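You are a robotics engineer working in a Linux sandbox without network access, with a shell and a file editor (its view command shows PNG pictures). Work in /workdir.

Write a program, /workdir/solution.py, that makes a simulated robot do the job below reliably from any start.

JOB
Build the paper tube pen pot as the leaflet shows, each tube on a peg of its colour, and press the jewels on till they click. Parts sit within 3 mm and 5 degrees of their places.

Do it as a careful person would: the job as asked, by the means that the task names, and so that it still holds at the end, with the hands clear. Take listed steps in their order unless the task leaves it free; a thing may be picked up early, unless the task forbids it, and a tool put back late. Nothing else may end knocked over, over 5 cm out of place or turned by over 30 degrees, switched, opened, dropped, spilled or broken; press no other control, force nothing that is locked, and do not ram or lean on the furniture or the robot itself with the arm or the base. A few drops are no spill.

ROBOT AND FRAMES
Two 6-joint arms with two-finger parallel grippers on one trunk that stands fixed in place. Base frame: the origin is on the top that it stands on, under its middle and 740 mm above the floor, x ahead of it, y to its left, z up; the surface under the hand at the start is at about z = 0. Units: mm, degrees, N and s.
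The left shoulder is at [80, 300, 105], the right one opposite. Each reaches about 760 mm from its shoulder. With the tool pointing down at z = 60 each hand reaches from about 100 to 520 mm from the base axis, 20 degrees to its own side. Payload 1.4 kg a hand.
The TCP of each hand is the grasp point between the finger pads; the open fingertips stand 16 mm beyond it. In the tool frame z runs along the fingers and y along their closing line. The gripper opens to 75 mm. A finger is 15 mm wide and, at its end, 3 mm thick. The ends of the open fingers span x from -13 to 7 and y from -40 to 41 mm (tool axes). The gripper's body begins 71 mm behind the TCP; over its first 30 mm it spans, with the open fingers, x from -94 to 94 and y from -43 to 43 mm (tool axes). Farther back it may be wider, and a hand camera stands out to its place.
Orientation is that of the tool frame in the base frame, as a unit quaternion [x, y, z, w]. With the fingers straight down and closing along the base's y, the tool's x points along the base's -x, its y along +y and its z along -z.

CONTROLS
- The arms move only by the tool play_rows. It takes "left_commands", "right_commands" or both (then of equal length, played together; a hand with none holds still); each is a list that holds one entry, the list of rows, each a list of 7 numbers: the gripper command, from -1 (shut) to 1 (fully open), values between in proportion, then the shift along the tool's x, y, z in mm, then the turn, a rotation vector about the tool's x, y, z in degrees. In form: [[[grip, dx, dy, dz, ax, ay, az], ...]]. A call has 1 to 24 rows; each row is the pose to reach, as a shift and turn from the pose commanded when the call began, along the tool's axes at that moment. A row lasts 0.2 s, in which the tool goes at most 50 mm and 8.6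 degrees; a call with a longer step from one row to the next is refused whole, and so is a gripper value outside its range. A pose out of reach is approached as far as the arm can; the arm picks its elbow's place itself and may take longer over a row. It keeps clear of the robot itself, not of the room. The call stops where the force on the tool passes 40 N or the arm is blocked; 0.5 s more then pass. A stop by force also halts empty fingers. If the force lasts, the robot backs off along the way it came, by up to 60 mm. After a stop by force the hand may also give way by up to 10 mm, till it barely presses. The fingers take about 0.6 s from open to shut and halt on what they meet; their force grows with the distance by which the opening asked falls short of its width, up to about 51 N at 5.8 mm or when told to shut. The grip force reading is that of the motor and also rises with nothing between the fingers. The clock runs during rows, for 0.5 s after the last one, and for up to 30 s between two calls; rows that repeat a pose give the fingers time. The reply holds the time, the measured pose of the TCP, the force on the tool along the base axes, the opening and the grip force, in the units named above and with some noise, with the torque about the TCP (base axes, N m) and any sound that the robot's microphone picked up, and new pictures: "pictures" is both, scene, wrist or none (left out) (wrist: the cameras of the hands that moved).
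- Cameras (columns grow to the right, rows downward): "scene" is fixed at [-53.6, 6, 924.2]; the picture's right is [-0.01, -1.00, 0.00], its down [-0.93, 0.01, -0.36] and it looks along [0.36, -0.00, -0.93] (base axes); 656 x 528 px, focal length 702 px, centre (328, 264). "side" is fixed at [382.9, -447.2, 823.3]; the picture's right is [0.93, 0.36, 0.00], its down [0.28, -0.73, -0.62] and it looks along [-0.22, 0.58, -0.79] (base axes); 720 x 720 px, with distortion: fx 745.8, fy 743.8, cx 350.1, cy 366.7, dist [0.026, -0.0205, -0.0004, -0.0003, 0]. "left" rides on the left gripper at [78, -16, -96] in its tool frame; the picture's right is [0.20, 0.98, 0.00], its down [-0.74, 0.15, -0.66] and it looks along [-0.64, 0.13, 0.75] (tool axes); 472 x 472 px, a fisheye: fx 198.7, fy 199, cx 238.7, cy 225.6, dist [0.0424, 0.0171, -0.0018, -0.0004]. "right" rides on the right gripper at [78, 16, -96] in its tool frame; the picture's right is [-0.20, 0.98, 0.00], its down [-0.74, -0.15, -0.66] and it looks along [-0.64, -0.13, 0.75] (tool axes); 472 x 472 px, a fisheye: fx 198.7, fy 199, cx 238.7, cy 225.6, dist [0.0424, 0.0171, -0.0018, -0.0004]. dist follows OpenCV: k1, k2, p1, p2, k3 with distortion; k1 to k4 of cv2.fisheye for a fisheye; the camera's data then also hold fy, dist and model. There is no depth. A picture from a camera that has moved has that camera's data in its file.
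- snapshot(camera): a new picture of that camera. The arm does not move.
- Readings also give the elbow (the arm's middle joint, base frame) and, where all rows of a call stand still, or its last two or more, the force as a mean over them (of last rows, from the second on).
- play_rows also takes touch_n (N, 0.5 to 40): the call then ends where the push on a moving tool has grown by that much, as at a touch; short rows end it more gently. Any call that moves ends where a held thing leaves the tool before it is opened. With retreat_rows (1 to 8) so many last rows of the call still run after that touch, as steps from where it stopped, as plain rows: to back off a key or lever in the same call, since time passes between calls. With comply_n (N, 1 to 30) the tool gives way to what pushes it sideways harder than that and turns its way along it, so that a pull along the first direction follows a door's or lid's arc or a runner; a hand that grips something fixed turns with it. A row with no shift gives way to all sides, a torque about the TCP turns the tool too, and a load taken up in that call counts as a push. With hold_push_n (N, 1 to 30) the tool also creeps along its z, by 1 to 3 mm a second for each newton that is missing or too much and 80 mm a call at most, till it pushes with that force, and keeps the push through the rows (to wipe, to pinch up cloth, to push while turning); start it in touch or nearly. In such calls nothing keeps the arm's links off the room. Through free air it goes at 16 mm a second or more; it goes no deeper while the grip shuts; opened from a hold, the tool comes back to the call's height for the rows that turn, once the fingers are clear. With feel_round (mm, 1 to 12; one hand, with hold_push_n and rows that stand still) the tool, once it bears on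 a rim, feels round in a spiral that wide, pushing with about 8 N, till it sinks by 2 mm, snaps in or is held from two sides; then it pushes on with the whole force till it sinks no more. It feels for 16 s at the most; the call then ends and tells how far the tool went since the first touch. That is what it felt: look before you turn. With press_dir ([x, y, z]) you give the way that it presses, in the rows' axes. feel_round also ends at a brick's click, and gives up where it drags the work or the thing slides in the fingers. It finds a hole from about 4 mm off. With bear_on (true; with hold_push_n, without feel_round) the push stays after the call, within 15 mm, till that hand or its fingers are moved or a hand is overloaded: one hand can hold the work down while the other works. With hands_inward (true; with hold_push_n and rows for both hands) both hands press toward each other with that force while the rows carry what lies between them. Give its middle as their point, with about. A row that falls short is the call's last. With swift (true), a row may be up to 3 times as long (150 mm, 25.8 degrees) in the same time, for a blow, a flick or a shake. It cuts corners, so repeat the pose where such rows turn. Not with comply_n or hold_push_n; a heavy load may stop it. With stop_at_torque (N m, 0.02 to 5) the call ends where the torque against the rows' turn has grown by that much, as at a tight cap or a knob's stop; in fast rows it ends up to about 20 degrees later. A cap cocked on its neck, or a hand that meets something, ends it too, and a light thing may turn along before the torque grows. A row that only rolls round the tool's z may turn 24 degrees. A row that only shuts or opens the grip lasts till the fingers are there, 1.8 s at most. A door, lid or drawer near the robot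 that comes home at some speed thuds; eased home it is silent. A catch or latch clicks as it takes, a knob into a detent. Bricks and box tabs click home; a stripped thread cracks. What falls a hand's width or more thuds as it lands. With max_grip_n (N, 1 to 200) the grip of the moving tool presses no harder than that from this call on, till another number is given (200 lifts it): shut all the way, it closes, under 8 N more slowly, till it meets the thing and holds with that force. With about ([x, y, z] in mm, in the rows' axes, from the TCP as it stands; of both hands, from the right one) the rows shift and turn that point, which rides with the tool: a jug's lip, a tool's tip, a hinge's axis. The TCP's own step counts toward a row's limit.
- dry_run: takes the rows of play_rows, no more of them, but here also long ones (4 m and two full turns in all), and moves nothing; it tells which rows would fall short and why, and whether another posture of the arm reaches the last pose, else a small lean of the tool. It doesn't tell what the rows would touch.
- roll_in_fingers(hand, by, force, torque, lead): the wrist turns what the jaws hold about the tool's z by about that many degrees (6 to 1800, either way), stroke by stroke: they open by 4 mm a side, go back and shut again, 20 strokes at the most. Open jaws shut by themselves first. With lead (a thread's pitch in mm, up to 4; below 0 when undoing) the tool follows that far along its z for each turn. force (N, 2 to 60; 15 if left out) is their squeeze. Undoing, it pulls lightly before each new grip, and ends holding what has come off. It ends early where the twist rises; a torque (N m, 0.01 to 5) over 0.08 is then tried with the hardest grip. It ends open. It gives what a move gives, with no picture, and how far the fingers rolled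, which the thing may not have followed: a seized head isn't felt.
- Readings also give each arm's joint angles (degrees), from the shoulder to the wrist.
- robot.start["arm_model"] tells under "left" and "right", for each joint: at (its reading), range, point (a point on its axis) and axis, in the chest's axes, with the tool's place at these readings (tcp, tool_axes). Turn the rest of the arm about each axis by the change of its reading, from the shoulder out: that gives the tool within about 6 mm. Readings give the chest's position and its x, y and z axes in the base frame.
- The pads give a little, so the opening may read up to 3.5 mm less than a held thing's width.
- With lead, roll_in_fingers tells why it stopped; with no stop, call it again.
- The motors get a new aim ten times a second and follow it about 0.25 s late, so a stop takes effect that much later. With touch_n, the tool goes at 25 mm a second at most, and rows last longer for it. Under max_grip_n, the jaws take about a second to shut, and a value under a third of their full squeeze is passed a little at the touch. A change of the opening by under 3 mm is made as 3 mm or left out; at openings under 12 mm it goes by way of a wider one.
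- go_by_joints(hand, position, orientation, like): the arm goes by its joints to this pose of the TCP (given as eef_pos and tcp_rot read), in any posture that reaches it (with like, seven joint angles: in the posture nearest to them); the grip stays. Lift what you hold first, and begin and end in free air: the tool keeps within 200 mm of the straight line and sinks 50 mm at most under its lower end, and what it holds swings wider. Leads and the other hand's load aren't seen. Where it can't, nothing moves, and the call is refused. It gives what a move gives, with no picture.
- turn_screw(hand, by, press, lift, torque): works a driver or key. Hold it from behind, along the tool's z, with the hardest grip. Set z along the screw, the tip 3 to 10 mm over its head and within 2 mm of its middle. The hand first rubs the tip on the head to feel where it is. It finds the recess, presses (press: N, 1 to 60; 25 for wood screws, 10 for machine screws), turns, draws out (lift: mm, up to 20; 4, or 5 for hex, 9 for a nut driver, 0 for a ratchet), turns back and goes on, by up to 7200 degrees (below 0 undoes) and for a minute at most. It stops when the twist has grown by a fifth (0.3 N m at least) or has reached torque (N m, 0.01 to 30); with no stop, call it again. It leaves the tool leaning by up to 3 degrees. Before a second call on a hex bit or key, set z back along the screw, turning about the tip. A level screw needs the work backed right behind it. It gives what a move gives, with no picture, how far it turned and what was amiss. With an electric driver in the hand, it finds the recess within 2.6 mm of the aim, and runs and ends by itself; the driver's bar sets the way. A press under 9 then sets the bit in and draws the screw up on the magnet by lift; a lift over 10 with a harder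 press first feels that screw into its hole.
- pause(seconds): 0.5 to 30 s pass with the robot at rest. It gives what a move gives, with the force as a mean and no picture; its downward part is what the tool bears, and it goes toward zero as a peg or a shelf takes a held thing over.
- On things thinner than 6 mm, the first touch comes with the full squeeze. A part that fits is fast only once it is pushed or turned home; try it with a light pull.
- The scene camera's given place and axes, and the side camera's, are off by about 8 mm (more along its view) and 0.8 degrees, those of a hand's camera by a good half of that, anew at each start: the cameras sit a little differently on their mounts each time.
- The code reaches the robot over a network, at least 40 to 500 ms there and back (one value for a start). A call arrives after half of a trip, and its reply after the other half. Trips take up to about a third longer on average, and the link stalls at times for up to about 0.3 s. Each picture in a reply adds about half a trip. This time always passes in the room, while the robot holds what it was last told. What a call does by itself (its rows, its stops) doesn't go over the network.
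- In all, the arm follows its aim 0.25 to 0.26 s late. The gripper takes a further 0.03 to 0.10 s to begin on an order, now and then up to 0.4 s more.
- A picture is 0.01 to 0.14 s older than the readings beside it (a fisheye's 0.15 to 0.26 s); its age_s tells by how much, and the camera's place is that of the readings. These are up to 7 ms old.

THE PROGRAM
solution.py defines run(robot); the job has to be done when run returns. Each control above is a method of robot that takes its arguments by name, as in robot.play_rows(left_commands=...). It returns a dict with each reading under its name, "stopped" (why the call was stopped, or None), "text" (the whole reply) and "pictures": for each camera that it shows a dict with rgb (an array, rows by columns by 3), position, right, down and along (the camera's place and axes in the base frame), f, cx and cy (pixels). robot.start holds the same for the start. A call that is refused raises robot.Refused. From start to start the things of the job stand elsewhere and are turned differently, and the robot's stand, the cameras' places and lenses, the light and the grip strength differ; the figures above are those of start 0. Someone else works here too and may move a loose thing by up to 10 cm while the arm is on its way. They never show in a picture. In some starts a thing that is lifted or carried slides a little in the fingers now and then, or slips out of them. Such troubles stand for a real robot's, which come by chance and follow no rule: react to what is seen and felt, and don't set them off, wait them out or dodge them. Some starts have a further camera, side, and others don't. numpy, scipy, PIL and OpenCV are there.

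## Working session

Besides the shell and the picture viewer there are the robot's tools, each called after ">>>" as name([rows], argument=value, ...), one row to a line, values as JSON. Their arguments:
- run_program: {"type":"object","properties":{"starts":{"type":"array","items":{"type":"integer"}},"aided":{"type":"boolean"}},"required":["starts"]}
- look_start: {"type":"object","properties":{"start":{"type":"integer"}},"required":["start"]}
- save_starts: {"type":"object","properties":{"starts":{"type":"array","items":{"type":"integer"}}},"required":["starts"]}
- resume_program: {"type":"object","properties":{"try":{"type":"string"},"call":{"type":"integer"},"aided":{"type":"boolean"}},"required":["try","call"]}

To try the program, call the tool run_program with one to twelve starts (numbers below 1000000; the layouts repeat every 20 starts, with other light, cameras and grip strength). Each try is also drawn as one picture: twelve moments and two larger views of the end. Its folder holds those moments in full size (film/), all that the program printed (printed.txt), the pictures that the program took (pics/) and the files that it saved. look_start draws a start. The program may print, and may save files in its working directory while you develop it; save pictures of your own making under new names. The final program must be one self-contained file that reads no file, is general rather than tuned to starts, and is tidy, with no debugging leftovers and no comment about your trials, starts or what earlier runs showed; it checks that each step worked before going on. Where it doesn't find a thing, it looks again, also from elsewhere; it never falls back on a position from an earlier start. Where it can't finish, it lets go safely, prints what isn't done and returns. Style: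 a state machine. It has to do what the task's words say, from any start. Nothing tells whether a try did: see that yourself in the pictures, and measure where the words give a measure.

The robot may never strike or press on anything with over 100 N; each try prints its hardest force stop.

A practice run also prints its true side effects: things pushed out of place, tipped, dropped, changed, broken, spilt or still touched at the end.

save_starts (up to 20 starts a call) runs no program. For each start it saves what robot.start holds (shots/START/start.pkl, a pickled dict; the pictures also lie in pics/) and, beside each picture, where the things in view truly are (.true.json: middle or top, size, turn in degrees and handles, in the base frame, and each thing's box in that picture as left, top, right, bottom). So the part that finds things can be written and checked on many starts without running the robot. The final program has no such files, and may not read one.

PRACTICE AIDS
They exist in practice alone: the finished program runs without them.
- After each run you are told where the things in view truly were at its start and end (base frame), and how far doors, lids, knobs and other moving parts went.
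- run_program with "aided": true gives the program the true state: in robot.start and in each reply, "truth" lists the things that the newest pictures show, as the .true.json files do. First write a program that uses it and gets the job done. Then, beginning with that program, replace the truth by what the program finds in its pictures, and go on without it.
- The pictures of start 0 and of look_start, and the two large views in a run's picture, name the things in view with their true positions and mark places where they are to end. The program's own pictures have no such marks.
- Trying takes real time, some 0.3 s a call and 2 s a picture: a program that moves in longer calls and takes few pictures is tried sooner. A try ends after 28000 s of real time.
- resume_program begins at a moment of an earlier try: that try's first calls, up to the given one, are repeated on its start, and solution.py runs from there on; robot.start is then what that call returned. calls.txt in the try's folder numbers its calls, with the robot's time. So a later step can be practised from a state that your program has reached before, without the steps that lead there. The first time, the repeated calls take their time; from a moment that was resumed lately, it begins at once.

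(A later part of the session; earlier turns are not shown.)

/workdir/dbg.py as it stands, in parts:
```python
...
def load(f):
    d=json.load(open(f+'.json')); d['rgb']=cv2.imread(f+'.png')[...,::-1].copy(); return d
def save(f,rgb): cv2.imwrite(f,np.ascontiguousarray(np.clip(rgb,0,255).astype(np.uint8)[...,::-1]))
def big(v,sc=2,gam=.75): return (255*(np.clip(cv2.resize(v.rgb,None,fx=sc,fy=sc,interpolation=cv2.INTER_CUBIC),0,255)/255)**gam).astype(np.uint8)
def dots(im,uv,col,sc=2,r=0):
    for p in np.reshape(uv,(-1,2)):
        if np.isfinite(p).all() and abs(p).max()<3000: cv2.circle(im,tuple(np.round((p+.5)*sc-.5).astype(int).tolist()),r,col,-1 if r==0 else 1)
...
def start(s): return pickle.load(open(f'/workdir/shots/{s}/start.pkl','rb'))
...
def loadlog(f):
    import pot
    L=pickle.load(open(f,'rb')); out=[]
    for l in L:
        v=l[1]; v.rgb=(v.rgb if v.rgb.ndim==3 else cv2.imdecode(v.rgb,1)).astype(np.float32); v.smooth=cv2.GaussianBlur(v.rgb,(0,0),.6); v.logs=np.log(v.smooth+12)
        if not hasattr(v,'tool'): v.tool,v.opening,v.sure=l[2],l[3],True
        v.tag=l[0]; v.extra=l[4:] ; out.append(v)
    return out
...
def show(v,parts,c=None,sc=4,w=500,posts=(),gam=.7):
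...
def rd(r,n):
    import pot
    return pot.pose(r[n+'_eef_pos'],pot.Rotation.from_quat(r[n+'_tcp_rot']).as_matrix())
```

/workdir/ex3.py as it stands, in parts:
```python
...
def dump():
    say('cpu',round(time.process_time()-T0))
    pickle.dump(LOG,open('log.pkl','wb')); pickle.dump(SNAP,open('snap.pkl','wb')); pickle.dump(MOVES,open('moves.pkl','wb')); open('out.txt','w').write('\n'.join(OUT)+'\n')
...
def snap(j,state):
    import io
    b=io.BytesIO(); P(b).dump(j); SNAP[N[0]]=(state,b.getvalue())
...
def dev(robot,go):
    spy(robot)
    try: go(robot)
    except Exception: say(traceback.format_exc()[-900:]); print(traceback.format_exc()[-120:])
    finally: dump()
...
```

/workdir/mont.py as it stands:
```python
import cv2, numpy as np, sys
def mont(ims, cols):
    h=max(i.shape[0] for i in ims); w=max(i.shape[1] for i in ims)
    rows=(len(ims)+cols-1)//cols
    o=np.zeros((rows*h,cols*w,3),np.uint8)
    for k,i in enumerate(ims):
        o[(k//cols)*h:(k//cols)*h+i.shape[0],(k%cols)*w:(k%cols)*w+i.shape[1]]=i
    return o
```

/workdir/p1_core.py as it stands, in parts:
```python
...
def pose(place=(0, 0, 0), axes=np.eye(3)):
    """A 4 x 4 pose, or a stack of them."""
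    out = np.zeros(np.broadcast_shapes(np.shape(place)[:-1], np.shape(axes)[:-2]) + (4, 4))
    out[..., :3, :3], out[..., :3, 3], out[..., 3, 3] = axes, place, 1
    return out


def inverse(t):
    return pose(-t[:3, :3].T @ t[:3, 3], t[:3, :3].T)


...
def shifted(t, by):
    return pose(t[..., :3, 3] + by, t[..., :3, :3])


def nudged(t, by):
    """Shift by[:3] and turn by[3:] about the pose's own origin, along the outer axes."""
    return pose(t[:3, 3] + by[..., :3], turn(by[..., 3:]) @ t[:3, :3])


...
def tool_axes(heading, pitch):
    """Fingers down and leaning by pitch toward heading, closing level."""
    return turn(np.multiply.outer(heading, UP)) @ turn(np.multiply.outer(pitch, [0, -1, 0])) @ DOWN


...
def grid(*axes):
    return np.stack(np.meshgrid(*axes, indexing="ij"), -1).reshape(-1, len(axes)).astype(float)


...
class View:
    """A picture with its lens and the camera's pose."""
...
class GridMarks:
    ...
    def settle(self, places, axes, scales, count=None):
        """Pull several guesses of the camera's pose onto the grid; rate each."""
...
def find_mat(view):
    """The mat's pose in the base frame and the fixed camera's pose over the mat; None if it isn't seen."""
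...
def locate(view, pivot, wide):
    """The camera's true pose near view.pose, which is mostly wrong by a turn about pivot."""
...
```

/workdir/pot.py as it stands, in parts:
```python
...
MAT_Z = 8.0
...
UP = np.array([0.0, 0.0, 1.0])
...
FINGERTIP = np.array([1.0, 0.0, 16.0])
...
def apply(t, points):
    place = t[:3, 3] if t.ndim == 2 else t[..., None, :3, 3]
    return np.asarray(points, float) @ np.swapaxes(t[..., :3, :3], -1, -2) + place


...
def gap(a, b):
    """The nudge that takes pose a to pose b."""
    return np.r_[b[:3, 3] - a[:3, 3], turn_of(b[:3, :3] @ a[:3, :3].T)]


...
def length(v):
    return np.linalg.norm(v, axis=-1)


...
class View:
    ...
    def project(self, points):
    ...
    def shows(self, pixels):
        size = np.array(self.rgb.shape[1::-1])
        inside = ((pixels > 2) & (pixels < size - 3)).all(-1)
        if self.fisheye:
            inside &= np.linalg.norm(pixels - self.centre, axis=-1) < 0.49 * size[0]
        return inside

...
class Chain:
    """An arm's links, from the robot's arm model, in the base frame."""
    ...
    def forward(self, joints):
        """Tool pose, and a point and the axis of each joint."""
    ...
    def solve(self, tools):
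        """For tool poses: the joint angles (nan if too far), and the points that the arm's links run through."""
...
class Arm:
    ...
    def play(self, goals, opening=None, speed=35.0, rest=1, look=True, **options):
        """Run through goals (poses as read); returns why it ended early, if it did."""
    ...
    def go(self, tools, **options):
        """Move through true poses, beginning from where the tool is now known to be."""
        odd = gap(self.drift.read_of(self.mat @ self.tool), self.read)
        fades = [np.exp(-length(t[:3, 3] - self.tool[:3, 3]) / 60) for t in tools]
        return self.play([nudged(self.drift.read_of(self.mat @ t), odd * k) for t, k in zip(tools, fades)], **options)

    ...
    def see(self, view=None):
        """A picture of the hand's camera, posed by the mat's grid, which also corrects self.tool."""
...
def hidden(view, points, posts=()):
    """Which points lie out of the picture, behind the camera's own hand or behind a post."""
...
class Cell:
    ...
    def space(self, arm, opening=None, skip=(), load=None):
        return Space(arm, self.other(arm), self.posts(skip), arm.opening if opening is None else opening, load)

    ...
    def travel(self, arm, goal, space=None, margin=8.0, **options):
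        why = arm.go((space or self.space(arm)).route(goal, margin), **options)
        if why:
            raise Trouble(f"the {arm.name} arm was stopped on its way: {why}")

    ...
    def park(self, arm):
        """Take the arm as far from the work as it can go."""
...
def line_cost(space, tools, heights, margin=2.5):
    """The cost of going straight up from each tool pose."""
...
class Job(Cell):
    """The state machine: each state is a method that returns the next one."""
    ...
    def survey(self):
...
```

```bash
cd /workdir && cat > t15.py <<'E'
from dbg import *
from pot import *
import pickle,io,ex3
np.set_printoptions(precision=2)
M=pickle.load(open(f'runs/013_start0/moves.pkl','rb')); L=loadlog('runs/013_start0/log.pkl')
sn=pickle.load(open(f'runs/013_start0/snap.pkl','rb')); j=ex3.U(io.BytesIO(sn[max(sn)][1])).load(); arm=j.arms[0]
byc={v.call:v for v in L}
D=[]
for a,b in zip(M[:-1],M[1:]):
    if 'hold_push_n' in b[3]:
        r0,r1=rd(a[4],'left'),rd(b[4],'left')
        w=[np.r_[x[4]['left_contact_force'],x[4]['left_ft_torque']] for x in (a,b)]
        t0,t1=(arm.mat@byc[x[0]].tool for x in (a,b))
        print(b[0],b[3]['hold_push_n'],'dread',gap(r0,r1),'dtrue',gap(t0,t1),'w',w[1],'dq',np.array(b[4]['left_joint angles'])-a[4]['left_joint angles'])
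        q=arm.chain.solve(r1[None])[0][0]; _,p,ax=arm.chain.forward(q)
        Jm=np.hstack([np.cross(ax,r1[:3,3]-p)/1000,ax]).T
        D.append((gap(r0,r1),gap(t0,t1),w[1]-w[0],Jm,r0[:3,:3]@b[3]['press_dir']))
        print('   tau',Jm.T@(w[1]-w[0]))
print(b[4]['text'])
sc=np.r_[[1000]*3,[57.3]*3]
for which in (0,1):
  def res(x):
    K=np.exp(x[[0,0,0,1,2,2]])
    return np.concatenate([(sc*(d[3]@(d[3].T@d[2]/K))+np.r_[d[4]*s,0,0,0]-d[which])*[1,1,1,3,3,3] for d,s in zip(D,x[3:])])
  r=least_squares(res,np.r_[np.log([80,40,10]),np.ones(len(D))*10]); print(np.exp(r.x[:3]),r.x[3:]); print(r.fun.reshape(-1,6))
E
python3 t15.py 2>&1 | tail -60
```

```text
241 6 dread [-0.1  -0.1  -0.4  -0.1  -0.1  -0.05] dtrue [ 0.01  0.04 -0.06 -0.21 -0.15  0.14] w [-0.3  -0.2   4.8   0.16 -0.01 -0.02] dq [ 0.  -0.2  0.   0.4 -0.4  0.   0.1]
   tau [-0.16 -1.02 -1.23 -0.2   0.04 -0.05]
242 12 dread [-0.1  -0.2  -0.6  -0.4  -0.22  0.16] dtrue [-0.02 -0.35 -0.12 -0.39 -0.19  0.  ] w [-1.6   2.2  11.1   0.32  0.03 -0.01] dq [ 0.1 -0.3  0.   0.4 -0.5 -0.1  0.1]
   tau [-0.1  -1.72 -1.3   0.32 -0.11  0.1 ]
243 22 dread [-1.1  -2.1  -4.   -0.85 -0.05 -0.05] dtrue [-0.48 -1.45 -0.44 -1.47 -0.47  0.29] w [-1.7   4.4  21.5   0.36  0.13 -0.03] dq [ 0.1 -0.5  0.   1.7 -2.  -0.4  0.4]
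   tau [-0.33 -2.88 -2.89 -0.26 -0.27  0.07]
258 26 dread [ 2.4  -2.5  -8.   -1.19 -1.64 -0.07] dtrue [ 2.4  -2.26 -2.42 -1.88 -2.36 -0.11] w [-2.9   2.1  23.4   0.23  0.06  0.01] dq [ 0.3 -1.1  0.   3.5 -4.3  0.8 -0.1]
   tau [ 0.25 -6.71 -5.57 -0.38 -0.04  0.  ]
274 26 dread [ 0.2  -1.8  -6.4  -0.77 -0.76 -0.1 ] dtrue [ 0.69 -1.37 -1.88 -1.53 -1.27 -0.09] w [-5.9   7.7  26.    0.15  0.01  0.02] dq [ 0.3 -0.7  0.   2.2 -2.6  0.3  0. ]
   tau [ 0.22 -6.29 -6.15  0.03 -0.08 -0.03]
291 26 dread [ 2.4  -4.9  -6.4  -1.94 -1.23  0.1 ] dtrue [ 3.26 -4.08 -1.59 -2.64 -1.95  0.44] w [-3.5   7.5  23.8   0.1   0.11 -0.04] dq [ 0.1 -1.   0.   3.2 -4.7 -0.5  0.5]
   tau [-0.59 -6.67 -5.84 -0.14 -0.51  0.17]
time_s: 687.7
left_eef_pos: [208.4, 445.2, 219.3]
left_tcp_rot: [-0.407, 0.892, 0.059, 0.188]
left_contact_force: [1.2, -0.1, 0.8]
left_mean force: [0.15, 0.22, 0.22]
left_ft_torque: [0.02, -0.05, -0.02]
left_opening: 30.7
left_grip_force: 0.0
left_joint angles: [-46.4, -20.7, 0.0, 99.7, 78.4, 88.2, 3.0]
left_elbow: [9.0, 247.0, 352.1]
right_eef_pos: [263.0, -351.7, 208.4]
right_tcp_rot: [0.128, 0.961, -0.034, 0.243]
right_contact_force: [-0.3, 0.0, 0.8]
right_mean force: [0.06, -0.33, 0.06]
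right_ft_torque: [0.0, 0.04, -0.02]
right_opening: 75.0
right_grip_force: 0.0
right_joint angles: [-13.9, -26.5, 0.0, 107.1, 71.0, 90.8, 1.0]
right_elbow: [-34.9, -276.9, 341.1]
left joints allow a turn about the tool's z of: [130.0, -120.0]
chest position: [0.1, -0.1, 105.0]
chest axes: [[1.0, 0.0, 0.0], [0.0, 1.0, 0.0], [0.0, 0.0, 1.0]]
[440.22 198.99  60.07] [ 1.99  2.59  8.34 17.07 14.79 15.74]
[[ 0.73 -0.43 -0.01 -0.4  -0.57  0.14]
 [-0.21 -0.18  0.02  0.35  0.42 -0.33]
 [ 1.24  0.18 -0.08  0.25 -0.92  0.1 ]
 [-1.66 -1.46  0.18 -0.75  2.15  0.06]
 [ 0.08 -1.61  0.13 -1.87 -0.18  0.  ]
 [-2.04  1.56 -0.02  1.53  0.99 -0.43]]
[298.41 287.39  86.56] [ 2.36  3.1   6.54 15.69 14.19 15.  ]
[[ 0.72 -0.71  0.01 -0.34 -0.61 -0.37]
 [ 0.04 -0.24  0.01 -0.1  -0.24  0.12]
 [ 1.33 -0.53 -0.04  1.52 -0.53 -0.8 ]
 [-1.09 -2.46  0.24 -0.47  3.05  0.15]
 [ 0.25 -2.99  0.23 -1.51  0.07  0.01]
 [-1.57  0.54  0.03  2.48  1.07 -1.24]]
```

```bash
cd /workdir && cat > t12.py <<'E'
from dbg import *
from pot import *
ims=[]
L=loadlog(f'runs/012_start43/log.pkl')
for i in (213,214,215,217,220,223):
    v=L[i]; base,parts,fx=v.extra[0]; p=parts[v.extra[1]]
    if v.extra[2] is not None: p.pose=v.tool@v.extra[2]
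    ims.append(show(v,[p],c=apply(v.tool,[10,20,10]),sc=3,w=620))
save('v/a.png',np.vstack([np.hstack(ims[:3]),np.hstack(ims[3:])]))
M=pickle.load(open(f'runs/013_start0/moves.pkl','rb'))
for m in M:
    if 256<=m[0]<=260: print(m[0],m[1],m[4]['left_eef_pos'],m[4]['left_contact_force'],m[4]['left_opening'],m[4]['left_grip_force'],m[4]['time_s'])
E
python3 t12.py
```

```text
256 press_on [257.5, 12.9, 153.6] [0.5, -0.6, 0.3] 16.8 42.4 597.2
257 press_on [255.9, 12.3, 145.8] [-0.5, -0.1, 2.9] 16.8 41.2 599.5
258 press_on [258.3, 9.8, 137.8] [-2.9, 2.1, 23.4] 16.8 42.0 602.2
259 release [257.5, 6.3, 138.3] [-4.4, 2.5, 21.4] 30.7 0.0 604.1
260 release [257.0, 9.6, 174.8] [0.1, 0.4, -0.5] 30.7 0.0 606.2
```

View /workdir/v/a.png

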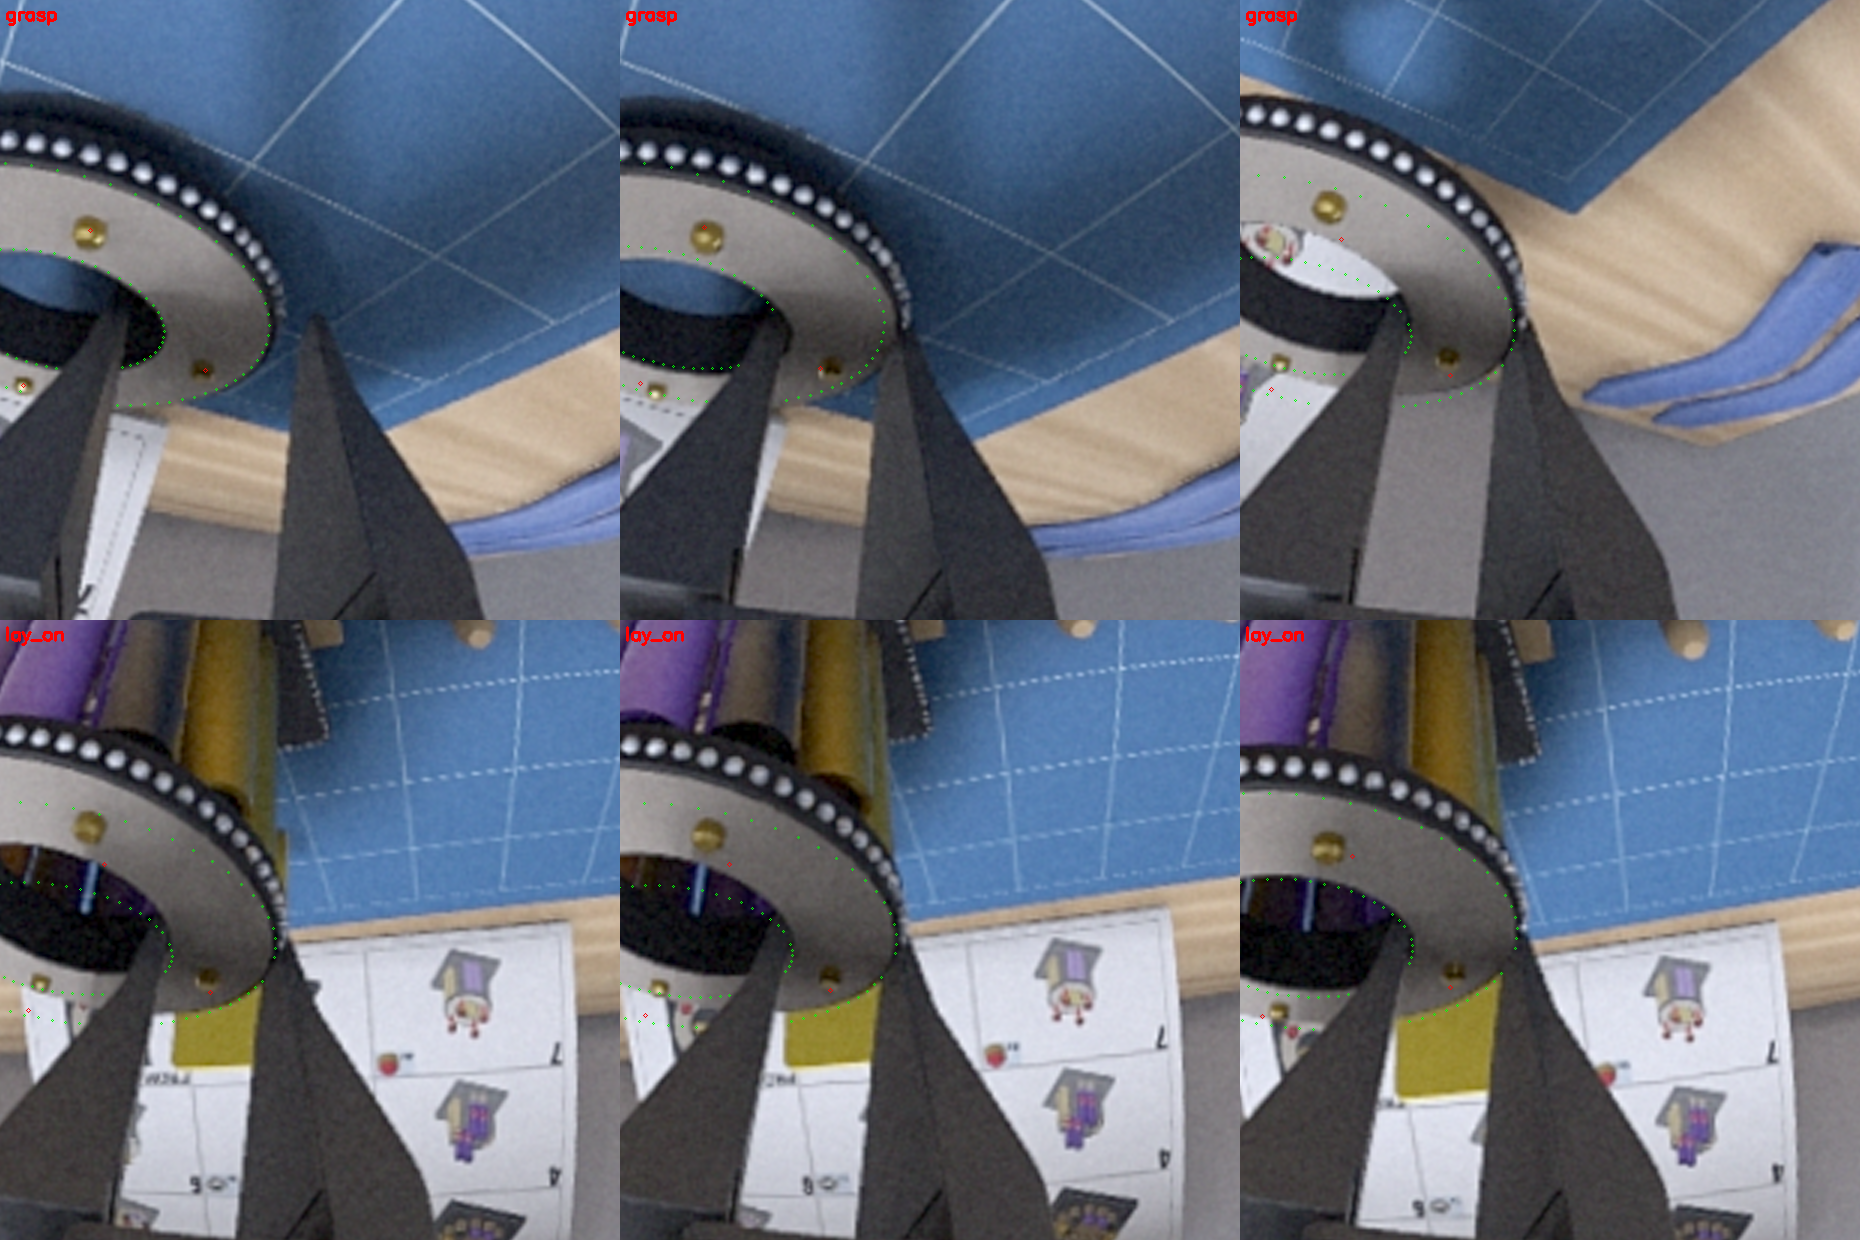

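```bash
cd /workdir && cat > solution.py <<'E'
import sys
sys.path.insert(0,'/workdir')
from ex3 import *
def main(r):
    j=Job(r,*find_mat(View(r.start['pictures']['scene']))); j.survey()
    D=[]
    for arm in j.arms:
      for v0 in (1,-1):
        picks=grid([60,80],[arm.side*v0*80,arm.side*v0*110,arm.side*v0*200],np.arange(0,360,20),[22,30])
        ax=tool_axes(picks[:,2],picks[:,3])
        tools=pose(np.c_[picks[:,:2],np.full(len(picks),MAT_Z+6)]-ax@FINGERTIP,ax)
        c=line_cost(j.space(arm,0),tools,(0,30,70,120))
        if not np.isfinite(c.min()): continue
        t=tools[c.argmin()]
        j.travel(arm,shifted(t,120*UP),opening=0); arm.see()
        j.settle(arm,lambda v:t,1.0,speed=15)
        arm.go([shifted(t,-8*UP)],speed=2,touch_n=3); arm.see()
        arm.play([shifted(arm.read,2*UP)],rest=4); v=arm.see()
        tot=np.zeros(6); D.append((arm.name,0,tot.copy(),arm.read,arm.mat@v.tool,{a:b for a,b in arm.reply.items() if a!='pictures'}))
        for d in ([0,0,-7,0,0,0],[0,0,-5,0,0,0],[3,0,0,0,0,0],[-6,0,0,0,0,0],[3,3,0,0,0,0],[0,-6,0,0,0,0],[0,3,0,0,0,0],[0,0,12,0,0,0]):
            d=np.array(d,float); why=arm.play([nudged(arm.read,d)],speed=2,rest=4); v=arm.see(); tot+=d
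            f=locate(v,v.tool[:3,3],False)
            D.append((arm.name,1,tot.copy(),arm.read,f and arm.mat@f[0]@inverse(arm.mount),{a:b for a,b in arm.reply.items() if a!='pictures'}))
        arm.go([shifted(t,40*UP),shifted(t,120*UP)],look=False)
      j.park(arm)
    pickle.dump(D,open('push.pkl','wb'))
def run(robot):
    dev(robot,main)
E
```

```text
(no output)
```

>>> run_program(starts=[41,43])

```text
start 41: the program ran to its end; ended at 160 s after 60 calls; force stops 0; side effects: none; picture: runs/014_start41/film.png
truly, at the start (base frame, mm): gold paper tube middle [304.0, 215.0, 53.0], turned -90.0 degrees; black paper tube middle [249.0, 162.0, 53.0], turned -90.0 degrees; purple paper tube middle [249.0, -121.0, 53.0], turned -90.0 degrees; purple paper tube middle [304.0, 268.0, 53.0], turned -90.0 degrees; black paper tube middle [304.0, -121.0, 53.0], turned -90.0 degrees; gold paper tube middle [249.0, 268.0, 53.0], turned -90.0 degrees; gold paper tube middle [249.0, -68.0, 53.0], turned -90.0 degrees; black paper tube middle [249.0, -174.0, 53.0], turned -90.0 degrees; purple paper tube middle [304.0, -174.0, 53.0], turned -90.0 degrees; purple paper tube middle [249.0, 215.0, 53.0], turned -90.0 degrees; black paper tube middle [304.0, 162.0, 53.0], turned -90.0 degrees; gold paper tube middle [304.0, -68.0, 53.0], turned -90.0 degrees; glitter rim middle [443.0, 238.0, 20.0], turned -88.0 degrees; pot divider middle [409.0, 47.0, 68.0], turned -90.0 degrees; red jewel middle [502.0, 136.0, 16.0], turned 9.0 degrees; red jewel middle [400.0, -132.0, 16.0], turned 45.0 degrees
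truly, at the end (base frame, mm): gold paper tube middle [304.0, 215.0, 53.0], turned -90.0 degrees; black paper tube middle [249.0, 162.0, 53.0], turned -90.0 degrees; purple paper tube middle [250.0, -121.0, 53.0], turned -90.0 degrees; purple paper tube middle [304.0, 268.0, 53.0], turned -90.0 degrees; black paper tube middle [305.0, -121.0, 53.0], turned -90.0 degrees; gold paper tube middle [249.0, 268.0, 53.0], turned -90.0 degrees; gold paper tube middle [250.0, -68.0, 53.0], turned -90.0 degrees; black paper tube middle [250.0, -174.0, 53.0], turned -90.0 degrees; purple paper tube middle [305.0, -174.0, 53.0], turned -90.0 degrees; purple paper tube middle [249.0, 215.0, 53.0], turned -90.0 degrees; black paper tube middle [304.0, 162.0, 53.0], turned -90.0 degrees; gold paper tube middle [305.0, -68.0, 53.0], turned -90.0 degrees; glitter rim middle [443.0, 238.0, 20.0], turned -88.0 degrees; pot divider middle [409.0, 47.0, 68.0], turned -90.0 degrees; red jewel middle [502.0, 136.0, 16.0], turned 9.0 degrees; red jewel middle [401.0, -132.0, 16.0], turned 45.0 degrees

start 43: the program ran to its end; ended at 160 s after 60 calls; force stops 0; side effects: none; picture: runs/014_start43/film.png
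truly, at the start (base frame, mm): gold paper tube middle [304.0, 315.0, 53.0], turned -90.0 degrees; black paper tube middle [249.0, 262.0, 53.0], turned -90.0 degrees; purple paper tube middle [249.0, -21.0, 53.0], turned -90.0 degrees; purple paper tube middle [304.0, 368.0, 53.0], turned -90.0 degrees; black paper tube middle [304.0, -21.0, 53.0], turned -90.0 degrees; gold paper tube middle [249.0, 368.0, 53.0], turned -90.0 degrees; gold paper tube middle [249.0, 32.0, 53.0], turned -90.0 degrees; black paper tube middle [249.0, -74.0, 53.0], turned -90.0 degrees; purple paper tube middle [304.0, -74.0, 53.0], turned -90.0 degrees; purple paper tube middle [249.0, 315.0, 53.0], turned -90.0 degrees; black paper tube middle [304.0, 262.0, 53.0], turned -90.0 degrees; gold paper tube middle [304.0, 32.0, 53.0], turned -90.0 degrees; glitter rim middle [439.0, 259.0, 20.0], turned -132.0 degrees; pot divider middle [409.0, 147.0, 68.0], turned -90.0 degrees; red jewel middle [499.0, 72.0, 16.0], turned -172.0 degrees; red jewel middle [451.0, 122.0, 16.0], turned -67.0 degrees
truly, at the end (base frame, mm): gold paper tube middle [304.0, 315.0, 53.0], turned -90.0 degrees; black paper tube middle [249.0, 262.0, 53.0], turned -90.0 degrees; purple paper tube middle [249.0, -21.0, 53.0], turned -90.0 degrees; purple paper tube middle [304.0, 368.0, 53.0], turned -90.0 degrees; black paper tube middle [304.0, -21.0, 53.0], turned -90.0 degrees; gold paper tube middle [249.0, 368.0, 53.0], turned -90.0 degrees; gold paper tube middle [249.0, 32.0, 53.0], turned -90.0 degrees; black paper tube middle [249.0, -74.0, 53.0], turned -90.0 degrees; purple paper tube middle [304.0, -74.0, 53.0], turned -90.0 degrees; purple paper tube middle [249.0, 315.0, 53.0], turned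 -90.0 degrees; black paper tube middle [304.0, 262.0, 53.0], turned -90.0 degrees; gold paper tube middle [304.0, 32.0, 53.0], turned -90.0 degrees; glitter rim middle [439.0, 259.0, 20.0], turned -132.0 degrees; pot divider middle [409.0, 147.0, 68.0], turned -90.0 degrees; red jewel middle [499.0, 72.0, 16.0], turned -173.0 degrees; red jewel middle [451.0, 122.0, 16.0], turned -67.0 degrees
```

```bash
cd /workdir; cat > t15.py <<'E'
from dbg import *
from pot import *
import pickle
np.set_printoptions(precision=1)
sc=np.r_[[1000]*3,[57.3]*3]
for s in (41,43):
  D=pickle.load(open(f'runs/014_start{s}/push.pkl','rb')); st=start(s%20); R=[]
  for n,k,tot,read,true,r in D:
    ch=Chain(st['arm_model'][n],np.array(st['chest position']))
    w=np.r_[r[n+'_mean force'],r[n+'_ft_torque']]
    if k==0: r0,t0,w0=read,true,w; print(n,np.array(r[n+'_joint angles']),w); continue
    if true is None: continue
    q=ch.solve(read[None])[0][0]; _,p,ax=ch.forward(q); Jm=np.hstack([np.cross(ax,read[:3,3]-p)/1000,ax]).T
    R.append((Jm,w-w0,gap(r0,read)-tot,gap(t0,true)-tot,n))
    if s==43 and n=='left': print('  ',tot[:3],'read',gap(r0,read),'true',gap(t0,true),'w',(w-w0)[:3],(w-w0)[3:]*10)
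  for which in (2,3):
    A=np.vstack([(sc[:,None]*d[0]*(d[0].T@d[1]))*np.c_[[1,1,1,3,3,3]] for d in R]); b=np.concatenate([d[which]*[1,1,1,3,3,3] for d in R])
    c=np.linalg.lstsq(A,b,rcond=None)[0]; print(s,which,'K',1/c,'rms',(A@c-b).reshape(-1,6).std(0),'of',b.reshape(-1,6).std(0))
E
python3 t15.py 2>&1 | tail -60
```

```text
left [  7.1   7.1   0.  120.5  37.4  78.8 -33.1] [-0.2 -0.1 -0.4  0.  -0.   0. ]
left [ 45.3  33.8   0.   83.2  44.5  84.7 -15.7] [-0.4  0.3 -0.3  0.   0.  -0. ]
right [ 24.5   9.4   0.  117.5  32.2  83.5 -17.5] [ 0.2  0.  -0.2 -0.  -0.   0. ]
41 2 K [  756.4   275.5 -4070.6    34.7    52.2    21. ] rms [1.1 0.9 1.4 1.3 1.1 0.4] of [1.3 1.2 2.8 0.9 0.9 0.6]
41 3 K [  276.1   222.5 -7603.9    34.8    29.1    25.6] rms [1.2 1.  1.8 1.3 1.2 0.4] of [1.4 1.5 3.5 1.1 1.1 0.5]
left [ 10.9   4.3   0.  123.3  34.3 102.   29.2] [-0.8  0.2 -0.4 -0.   0.  -0. ]
   [ 0.  0. -7.] read [-0.1  0.4 -2.   0.   0.   0. ] true [ 0.  -0.  -0.8 -0.  -0.  -0.1] w [-2.3 -0.2 17.9] [0.3 0.9 0.2]
   [  0.   0. -12.] read [-1.3  0.8 -4.4  0.1  0.  -0.1] true [-0.1  0.  -0.8 -0.  -0.5 -0.2] w [-4.4 -0.3 25.4] [-0.2  0.9  0.1]
   [  3.   0. -12.] read [-0.9  1.4 -4.9  0.2  0.5 -0.2] true [ 0.   0.  -0.8 -0.  -0.1 -0.5] w [-5.6 -1.1 24.2] [-0.2  0.9 -0.2]
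   [ -3.   0. -12.] read [-1.3  0.9 -3.5  0.1 -0.7 -0.4] true [-0.3  0.  -0.9 -0.1 -1.1 -0.5] w [-3.9 -0.3 24.5] [ 0.   0.5 -0.2]
   [  0.   3. -12.] read [-1.4  1.8 -5.3 -0.1 -0.1 -0.4] true [-0.2  0.1 -0.8 -0.4 -0.9 -0.7] w [-5.4 -0.9 25.1] [-0.2  1.1  0.1]
   [  0.  -3. -12.] read [-1.4  0.  -5.4  0.8 -0.2 -0.8] true [-0.2 -0.2 -0.9  0.6 -0.8 -0.8] w [-5.2  0.5 25.3] [-0.4  0.8  0.3]
   [  0.   0. -12.] read [-1.4  1.4 -5.4  0.5 -0.1 -0.6] true [-0.2 -0.1 -0.9  0.4 -0.8 -0.8] w [-4.7 -1.2 25.9] [-0.2  1.1 -0.2]
   [0. 0. 0.] read [ 0.2  1.3 -0.2  0.2 -0.2 -0.3] true [-0.2  0.3 -0.3  0.1 -0.1 -0.6] w [ 0.3 -0.4  0.2] [ 0.  -0.1  0.3]
left [ 37.2  18.4   0.  105.8  34.6  89.5  -2.4] [ 0.   0.  -0.3  0.   0.  -0. ]
   [ 0.  0. -7.] read [-0.4  0.3 -2.2 -0.4 -0.4 -0.1] true [-0.   0.  -1.4 -0.4 -0.5  0. ] w [-1.2  1.  10.6] [-0.1  0.6 -0.2]
   [  0.   0. -12.] read [-0.6  0.4 -3.5 -0.4 -0.5 -0. ] true [-0.1  0.1 -1.4 -0.6 -0.8 -0. ] w [-3.2  2.8 20. ] [ 0.4  1.2 -0.1]
   [  3.   0. -12.] read [ 0.6  1.4 -3.6 -0.3 -0.1  0.2] true [ 0.   0.  -1.4 -0.5 -0.4  0. ] w [-5.3  2.9 20.6] [0.8 0.5 0.2]
   [ -3.   0. -12.] read [-1.  -0.5 -3.2 -0.4 -1.  -0.1] true [-0.2  0.  -1.4 -0.5 -1.3 -0. ] w [-2.1  2.3 19.2] [ 0.4  0.6 -0.1]
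   [  0.   3. -12.] read [ 0.2  1.6 -3.5 -0.6 -0.9  0.2] true [-0.2  0.1 -1.4 -0.8 -1.2 -0. ] w [-4.   2.4 18.1] [0.5 0.4 0.2]
   [  0.  -3. -12.] read [-1.  -0.6 -3.5  0.2 -0.3 -0.2] true [-0.  -0.2 -1.4  0.2 -0.6 -0. ] w [-4.3  4.7 21.2] [0.7 0.7 0.2]
   [  0.   0. -12.] read [ 0.1  0.9 -3.5 -0.1 -0.7  0.1] true [-0.1 -0.1 -1.4 -0.1 -1.  -0. ] w [-3.6  2.3 20.1] [0.7 0.6 0.2]
   [0. 0. 0.] read [ 1.2  0.   0.1 -0.1 -0.6  0.1] true [ 0.2 -0.8  0.  -0.  -0.7 -0. ] w [-0.5  0.   0.1] [0.3 0.  0. ]
right [ 44.3  39.6   0.   73.3  57.4  72.5 -55.4] [ 0.5  0.5 -0.1 -0.  -0.  -0. ]
43 2 K [-3860.9   252.2  -689.2    67.3    33.5    15.2] rms [0.9 1.2 0.8 0.8 1.3 0.7] of [1.4 1.3 2.7 1.1 1.  0.7]
43 3 K [ 249.1  205.  -968.7   64.1   29.5   14.7] rms [0.9 1.3 1.5 1.  1.3 0.8] of [1.5 1.5 3.6 1.3 1.2 0.8]
```

```bash
cd /workdir && cat > t15.py <<'E'
from dbg import *
from pot import *
import pickle,io,ex3
np.set_printoptions(precision=1)
sc=np.r_[[1000]*3,[57.3]*3]; R=[]
def jac(ch,read):
    q=ch.solve(read[None])[0][0]; _,p,ax=ch.forward(q); return np.hstack([np.cross(ax,read[:3,3]-p)/1000,ax]).T
for s in (41,43):
  D=pickle.load(open(f'runs/014_start{s}/push.pkl','rb')); st=start(s%20)
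  for n,k,tot,read,true,r in D:
    ch=Chain(st['arm_model'][n],np.array(st['chest position']))
    w=np.r_[r[n+'_mean force'],r[n+'_ft_torque']]
    if k==0: r0,t0,w0=read,true,w; continue
    if true is None or tot[2]>-1: continue
    R.append((jac(ch,read),w-w0,gap(t0,true)-tot,None))
M=pickle.load(open(f'runs/013_start0/moves.pkl','rb')); L=loadlog('runs/013_start0/log.pkl')
sn=pickle.load(open(f'runs/013_start0/snap.pkl','rb')); j=ex3.U(io.BytesIO(sn[max(sn)][1])).load(); arm=j.arms[0]
byc={v.call:v for v in L}
for a,b in zip(M[:-1],M[1:]):
    if b[3].get('hold_push_n',0)>20:
        w=[np.r_[x[4]['left_contact_force'],x[4]['left_ft_torque']] for x in (a,b)]
        t0,t1=(arm.mat@byc[x[0]].tool for x in (a,b))
        R.append((jac(arm.chain,rd(b[4],'left')),w[1]-w[0],gap(t0,t1),1))
W=np.array([1,1,1,3,3,3])
def res(x,tq=1):
    K=np.exp(x[[0,1,1,2,3,4]]); out=[]
    for Jm,w,d,free in R:
        e=(sc*(Jm@(Jm.T@w/K))-d)*W
        if free: e[2]=0; e*=2
        out.append(e)
    return np.concatenate(out)
r=least_squares(res,np.log([280,280,60,40,20]),loss='soft_l1'); K=np.exp(r.x); print(K); F=r.fun.reshape(-1,6); print(F[:-4].std(0)); print(F[-4:]/2/W)
K=K[[0,1,1,2,3,4]]
for Jm,w,d,free in R[::7]+R[-4:]:
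    print(w[:3],d,'| pure 24N:',sc*(Jm@(Jm.T@np.r_[0,0,24,0,0,0]/K)),'tau',Jm.T@np.r_[0,0,24,0,0,0])
E
python3 t15.py 2>&1 | tail -60
```

```text
[235.2 363.9  27.6  36.8  16.9]
[1.9 1.7 1.2 1.2 1.5 0.5]
[[ 2.2 -1.7  0.   0.1 -0.1 -0.2]
 [ 0.6 -3.2  0.  -0.4  0.9  0. ]
 [ 0.3 -1.2  0.  -0.1  0.3 -0.1]
 [-1.8  0.4  0.   0.6  1.  -0.2]]
[-1.6  1.1 14.3] [-0.2 -0.4  5.6 -0.  -0.2  0. ] | pure 24N: [13.  -2.6 10.6 -0.8 -3.3 -0. ] tau [ 0.  -7.  -6.2 -0.7 -0.2  0. ]
[0.1 0.9 9.4] [-0.4  0.4  5.9 -0.  -0.  -0. ] | pure 24N: [ 10.6 -11.2  18.4  -3.2  -3.1  -0. ] tau [  0.  -10.3  -6.7  -0.9  -0.1  -0. ]
[-2.3 -1.  12.7] [-0.2 -0.1  6.   0.1 -0.1 -0. ] | pure 24N: [15.8  7.8 13.8  2.1 -4.1  0.1] tau [ 0.  -7.7 -6.7 -1.1 -0.1 -0. ]
[-2.3 -0.2 17.9] [ 0.  -0.   6.2 -0.  -0.  -0.1] | pure 24N: [15.6 -1.5 11.7 -0.3 -4.   0.1] tau [ 0.  -6.9 -6.4 -0.9  0.3 -0. ]
[-1.2  1.  10.6] [-0.   0.   5.6 -0.4 -0.5  0. ] | pure 24N: [ 14.4 -10.9  16.1  -2.9  -3.9  -0. ] tau [ 0.  -8.8 -6.8 -1.1  0.  -0. ]
[ 0.2 -1.5  8.3] [ 0.4  0.4  5.8  0.2 -0.2 -0.1] | pure 24N: [ 6.6  8.9 17.5  2.8 -2.1  0. ] tau [  0.  -10.4  -6.4  -0.4  -0.4   0. ]
[-0.1  2.2 10.4] [-0.5 -1.4 -0.4 -1.5 -0.5  0.3] | pure 24N: [  8.8 -16.   17.6  -5.2  -2.9  -0.5] tau [ 0.  -6.7 -7.8 -1.7 -1.   0.1]
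[-0.1  2.2 10.4] [-0.5 -1.4 -0.4 -1.5 -0.5  0.3] | pure 24N: [  8.8 -16.   17.6  -5.2  -2.9  -0.5] tau [ 0.  -6.7 -7.8 -1.7 -1.   0.1]
[-2.4  2.2 20.5] [ 2.4 -2.3 -2.4 -1.9 -2.4 -0.1] | pure 24N: [  9.7 -14.4  17.4  -4.8  -3.1   0.3] tau [ 0.  -8.  -7.6 -1.5  0.   0.1]
[-6.1  8.1 24. ] [ 0.7 -1.4 -1.9 -1.5 -1.3 -0.1] | pure 24N: [ 12.2 -19.8  20.4  -6.1  -3.7   0.3] tau [ 0.  -6.  -8.4 -2.3 -0.   0.1]
[-3.8  7.2 22.5] [ 3.3 -4.1 -1.6 -2.6 -1.9  0.4] | pure 24N: [ 13.1 -16.4  20.7  -5.3  -4.3  -0.5] tau [ 0.  -7.  -8.2 -2.1 -0.9  0.1]
```

```bash
cd /workdir
cat > t12.py <<'E'
from dbg import *
from pot import *
L=loadlog(f'runs/013_start0/log.pkl')
print([(p.name,p.spot) for p in L[-1].extra[0][1] if p.name=='jewel'], L[-1].extra[0][2][0])
ims=[]
best=sorted([v for v in L if v.shows(v.project(np.array([120,0,20.]))) and not hidden(v,np.array([[120,0,20.],[120,25,20],[120,-25,20]])).any()],key=lambda v:length(v.eye-[120,0,20]))
seen=[]
for v in best:
    if all(length(v.eye-e)>45 for e in seen): seen.append(v.eye); 
    else: continue
    im=big(v,5,.7)
    for z in (8,28):
      for x in (-8,-1.5,1.5,8): dots(im,v.project(grid([120+x],np.linspace(-20,20,9),[z])),(0,255,0) if z==8 else (255,0,0),5,1)
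    c=(v.project(np.array([125,-5,18.]))*5).astype(int); c=np.clip(c,300,2060); ims.append(im[c[1]-300:c[1]+300,c[0]-300:c[0]+300]); print(v.eye)
save('v/a.png',np.vstack([np.hstack(ims[:3]),np.hstack((ims[3:]+ims)[:3])]))
E
python3 t12.py; for s in 0 41 42 43; do grep watch runs/012_start$s/out.txt | awk -F'[][]' '{split($2,a," "); m=0; for(i in a){v=a[i]<0?-a[i]:a[i]; if(v>m)m=v}; split($3,b,"="); if(m>1.2 || b[2]+0<0.6) print}' | cut -c1-150| head -8; grep -c "grid lost" runs/012_start$s/out.txt; done
```

```text
[('jewel', array([ 37.07,  17.46, 124.74])), ('jewel', array([-25.63,  28.22, 122.77])), ('jewel', array([ 25.75, -30.  , 122.75])), ('jewel', array([147.41, -27.13,   8.  ]))] [np.float64(120.33685631241715), np.float64(-19.89217289065594), np.float64(120.32140654082352), np.float64(20.107824125650897), 9, 34.0]
[64.79 95.85 85.  ]
[ 64.01  96.53 214.5 ]
[  2.55 -99.63 198.9 ]
[-15.5  128.45 178.56]
[-78.39   4.38 191.5 ]
[-121.76   94.48  177.52]
[-20.88 115.19 288.37]
496s #210     watch v203 d=[ 0.8  0.1 -1.7 -1.4  0.5 -0.4] q=0.91 op=25.6 off=[158.3 152.9  32.4] tilt=1.2 F=[-1.0, 0.9, -0.3]
0
445s #202     watch v195 d=[ 1.1  0.2 -2.3 -2.3  0.4 -0.5] q=0.89 op=26.0 off=[158.  190.3  32.5] tilt=2.1 F=[-0.6, 0.0, -0.4]
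0
298s #132     watch v129 d=[ 0.2 -0.3 -0.1  0.1  0.2 -0.1] q=0.56 op=17.9 off=[  3.4  -4.9 100. ] tilt=0.5 F=[0.6, 0.8, 0.1]
303s #134     watch v131 d=[ 0.4 -0.2 -0.2  0.   0.3 -0. ] q=0.59 op=17.9 off=[ 3.8 -3.5 50.3] tilt=0.6 F=[0.1, -0.5, 0.2]
304s #135     watch v132 d=[ 0.3 -0.2 -0.3  0.   0.4 -0. ] q=0.58 op=17.9 off=[-0.3 -0.2 40.2] tilt=0.3 F=[-0.6, -0.6, -0.1]
454s #202     watch v194 d=[ 0.5 -0.5 -2.2  2.4  0.4  0.2] q=0.91 op=25.4 off=[135.6 149.2  34. ] tilt=2.1 F=[-0.5, 0.6, -1.2]
0
56s #18     watch v23 d=[ 2.  -0.1 -0.3 -0.1  1.1  0. ] q=0.98 op=18.8 off=[  9.7 128.6  87.7] tilt=1.2 F=[0.6, 0.4, -0.6]
187s #85     watch v86 d=[ 1.4  0.4 -0.4 -0.1  0.8  0. ] q=0.94 op=18.1 off=[-12.5  85.   87.4] tilt=0.8 F=[0.3, -0.1, -1.1]
459s #222     watch v215 d=[ 0.7 -0.5 -1.   1.8  1.1  0.1] q=0.23 op=25.2 off=[153.7 115.7  33. ] tilt=1.7 F=[-1.4, -0.4, 0.2]
461s #223     watch v216 d=[ 0.1 -0.2 -0.5  0.9 -0.  -0. ] q=0.33 op=25.2 off=[ 2.2 -1.3 34.7] tilt=0.9 F=[-1.0, 0.2, -0.5]
463s #224     watch v217 d=[-0.2 -0.  -0.2  0.5 -0.1 -0.1] q=0.28 op=25.2 off=[-1.3 -0.7 14.2] tilt=1.5 F=[0.3, 0.2, 2.6]
465s #225     watch v218 d=[ 0.  -0.3 -0.5  1.1 -0.2 -0. ] q=0.31 op=25.1 off=[-1.2 -2.3 13.1] tilt=1.5 F=[-0.2, 0.4, 2.4]
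466s #226     watch v219 d=[ 0.2 -0.4 -0.7  1.3 -0.4  0.1] q=0.28 op=24.9 off=[-0.4 -2.7 12.9] tilt=1.8 F=[-0.5, 0.2, 2.4]
467s #227     watch v220 d=[-0.  -0.3 -0.5  0.8 -0.3  0. ] q=0.27 op=24.8 off=[ 0.4 -2.  13.7] tilt=1.2 F=[0.2, 0.9, 2.4]
0
```

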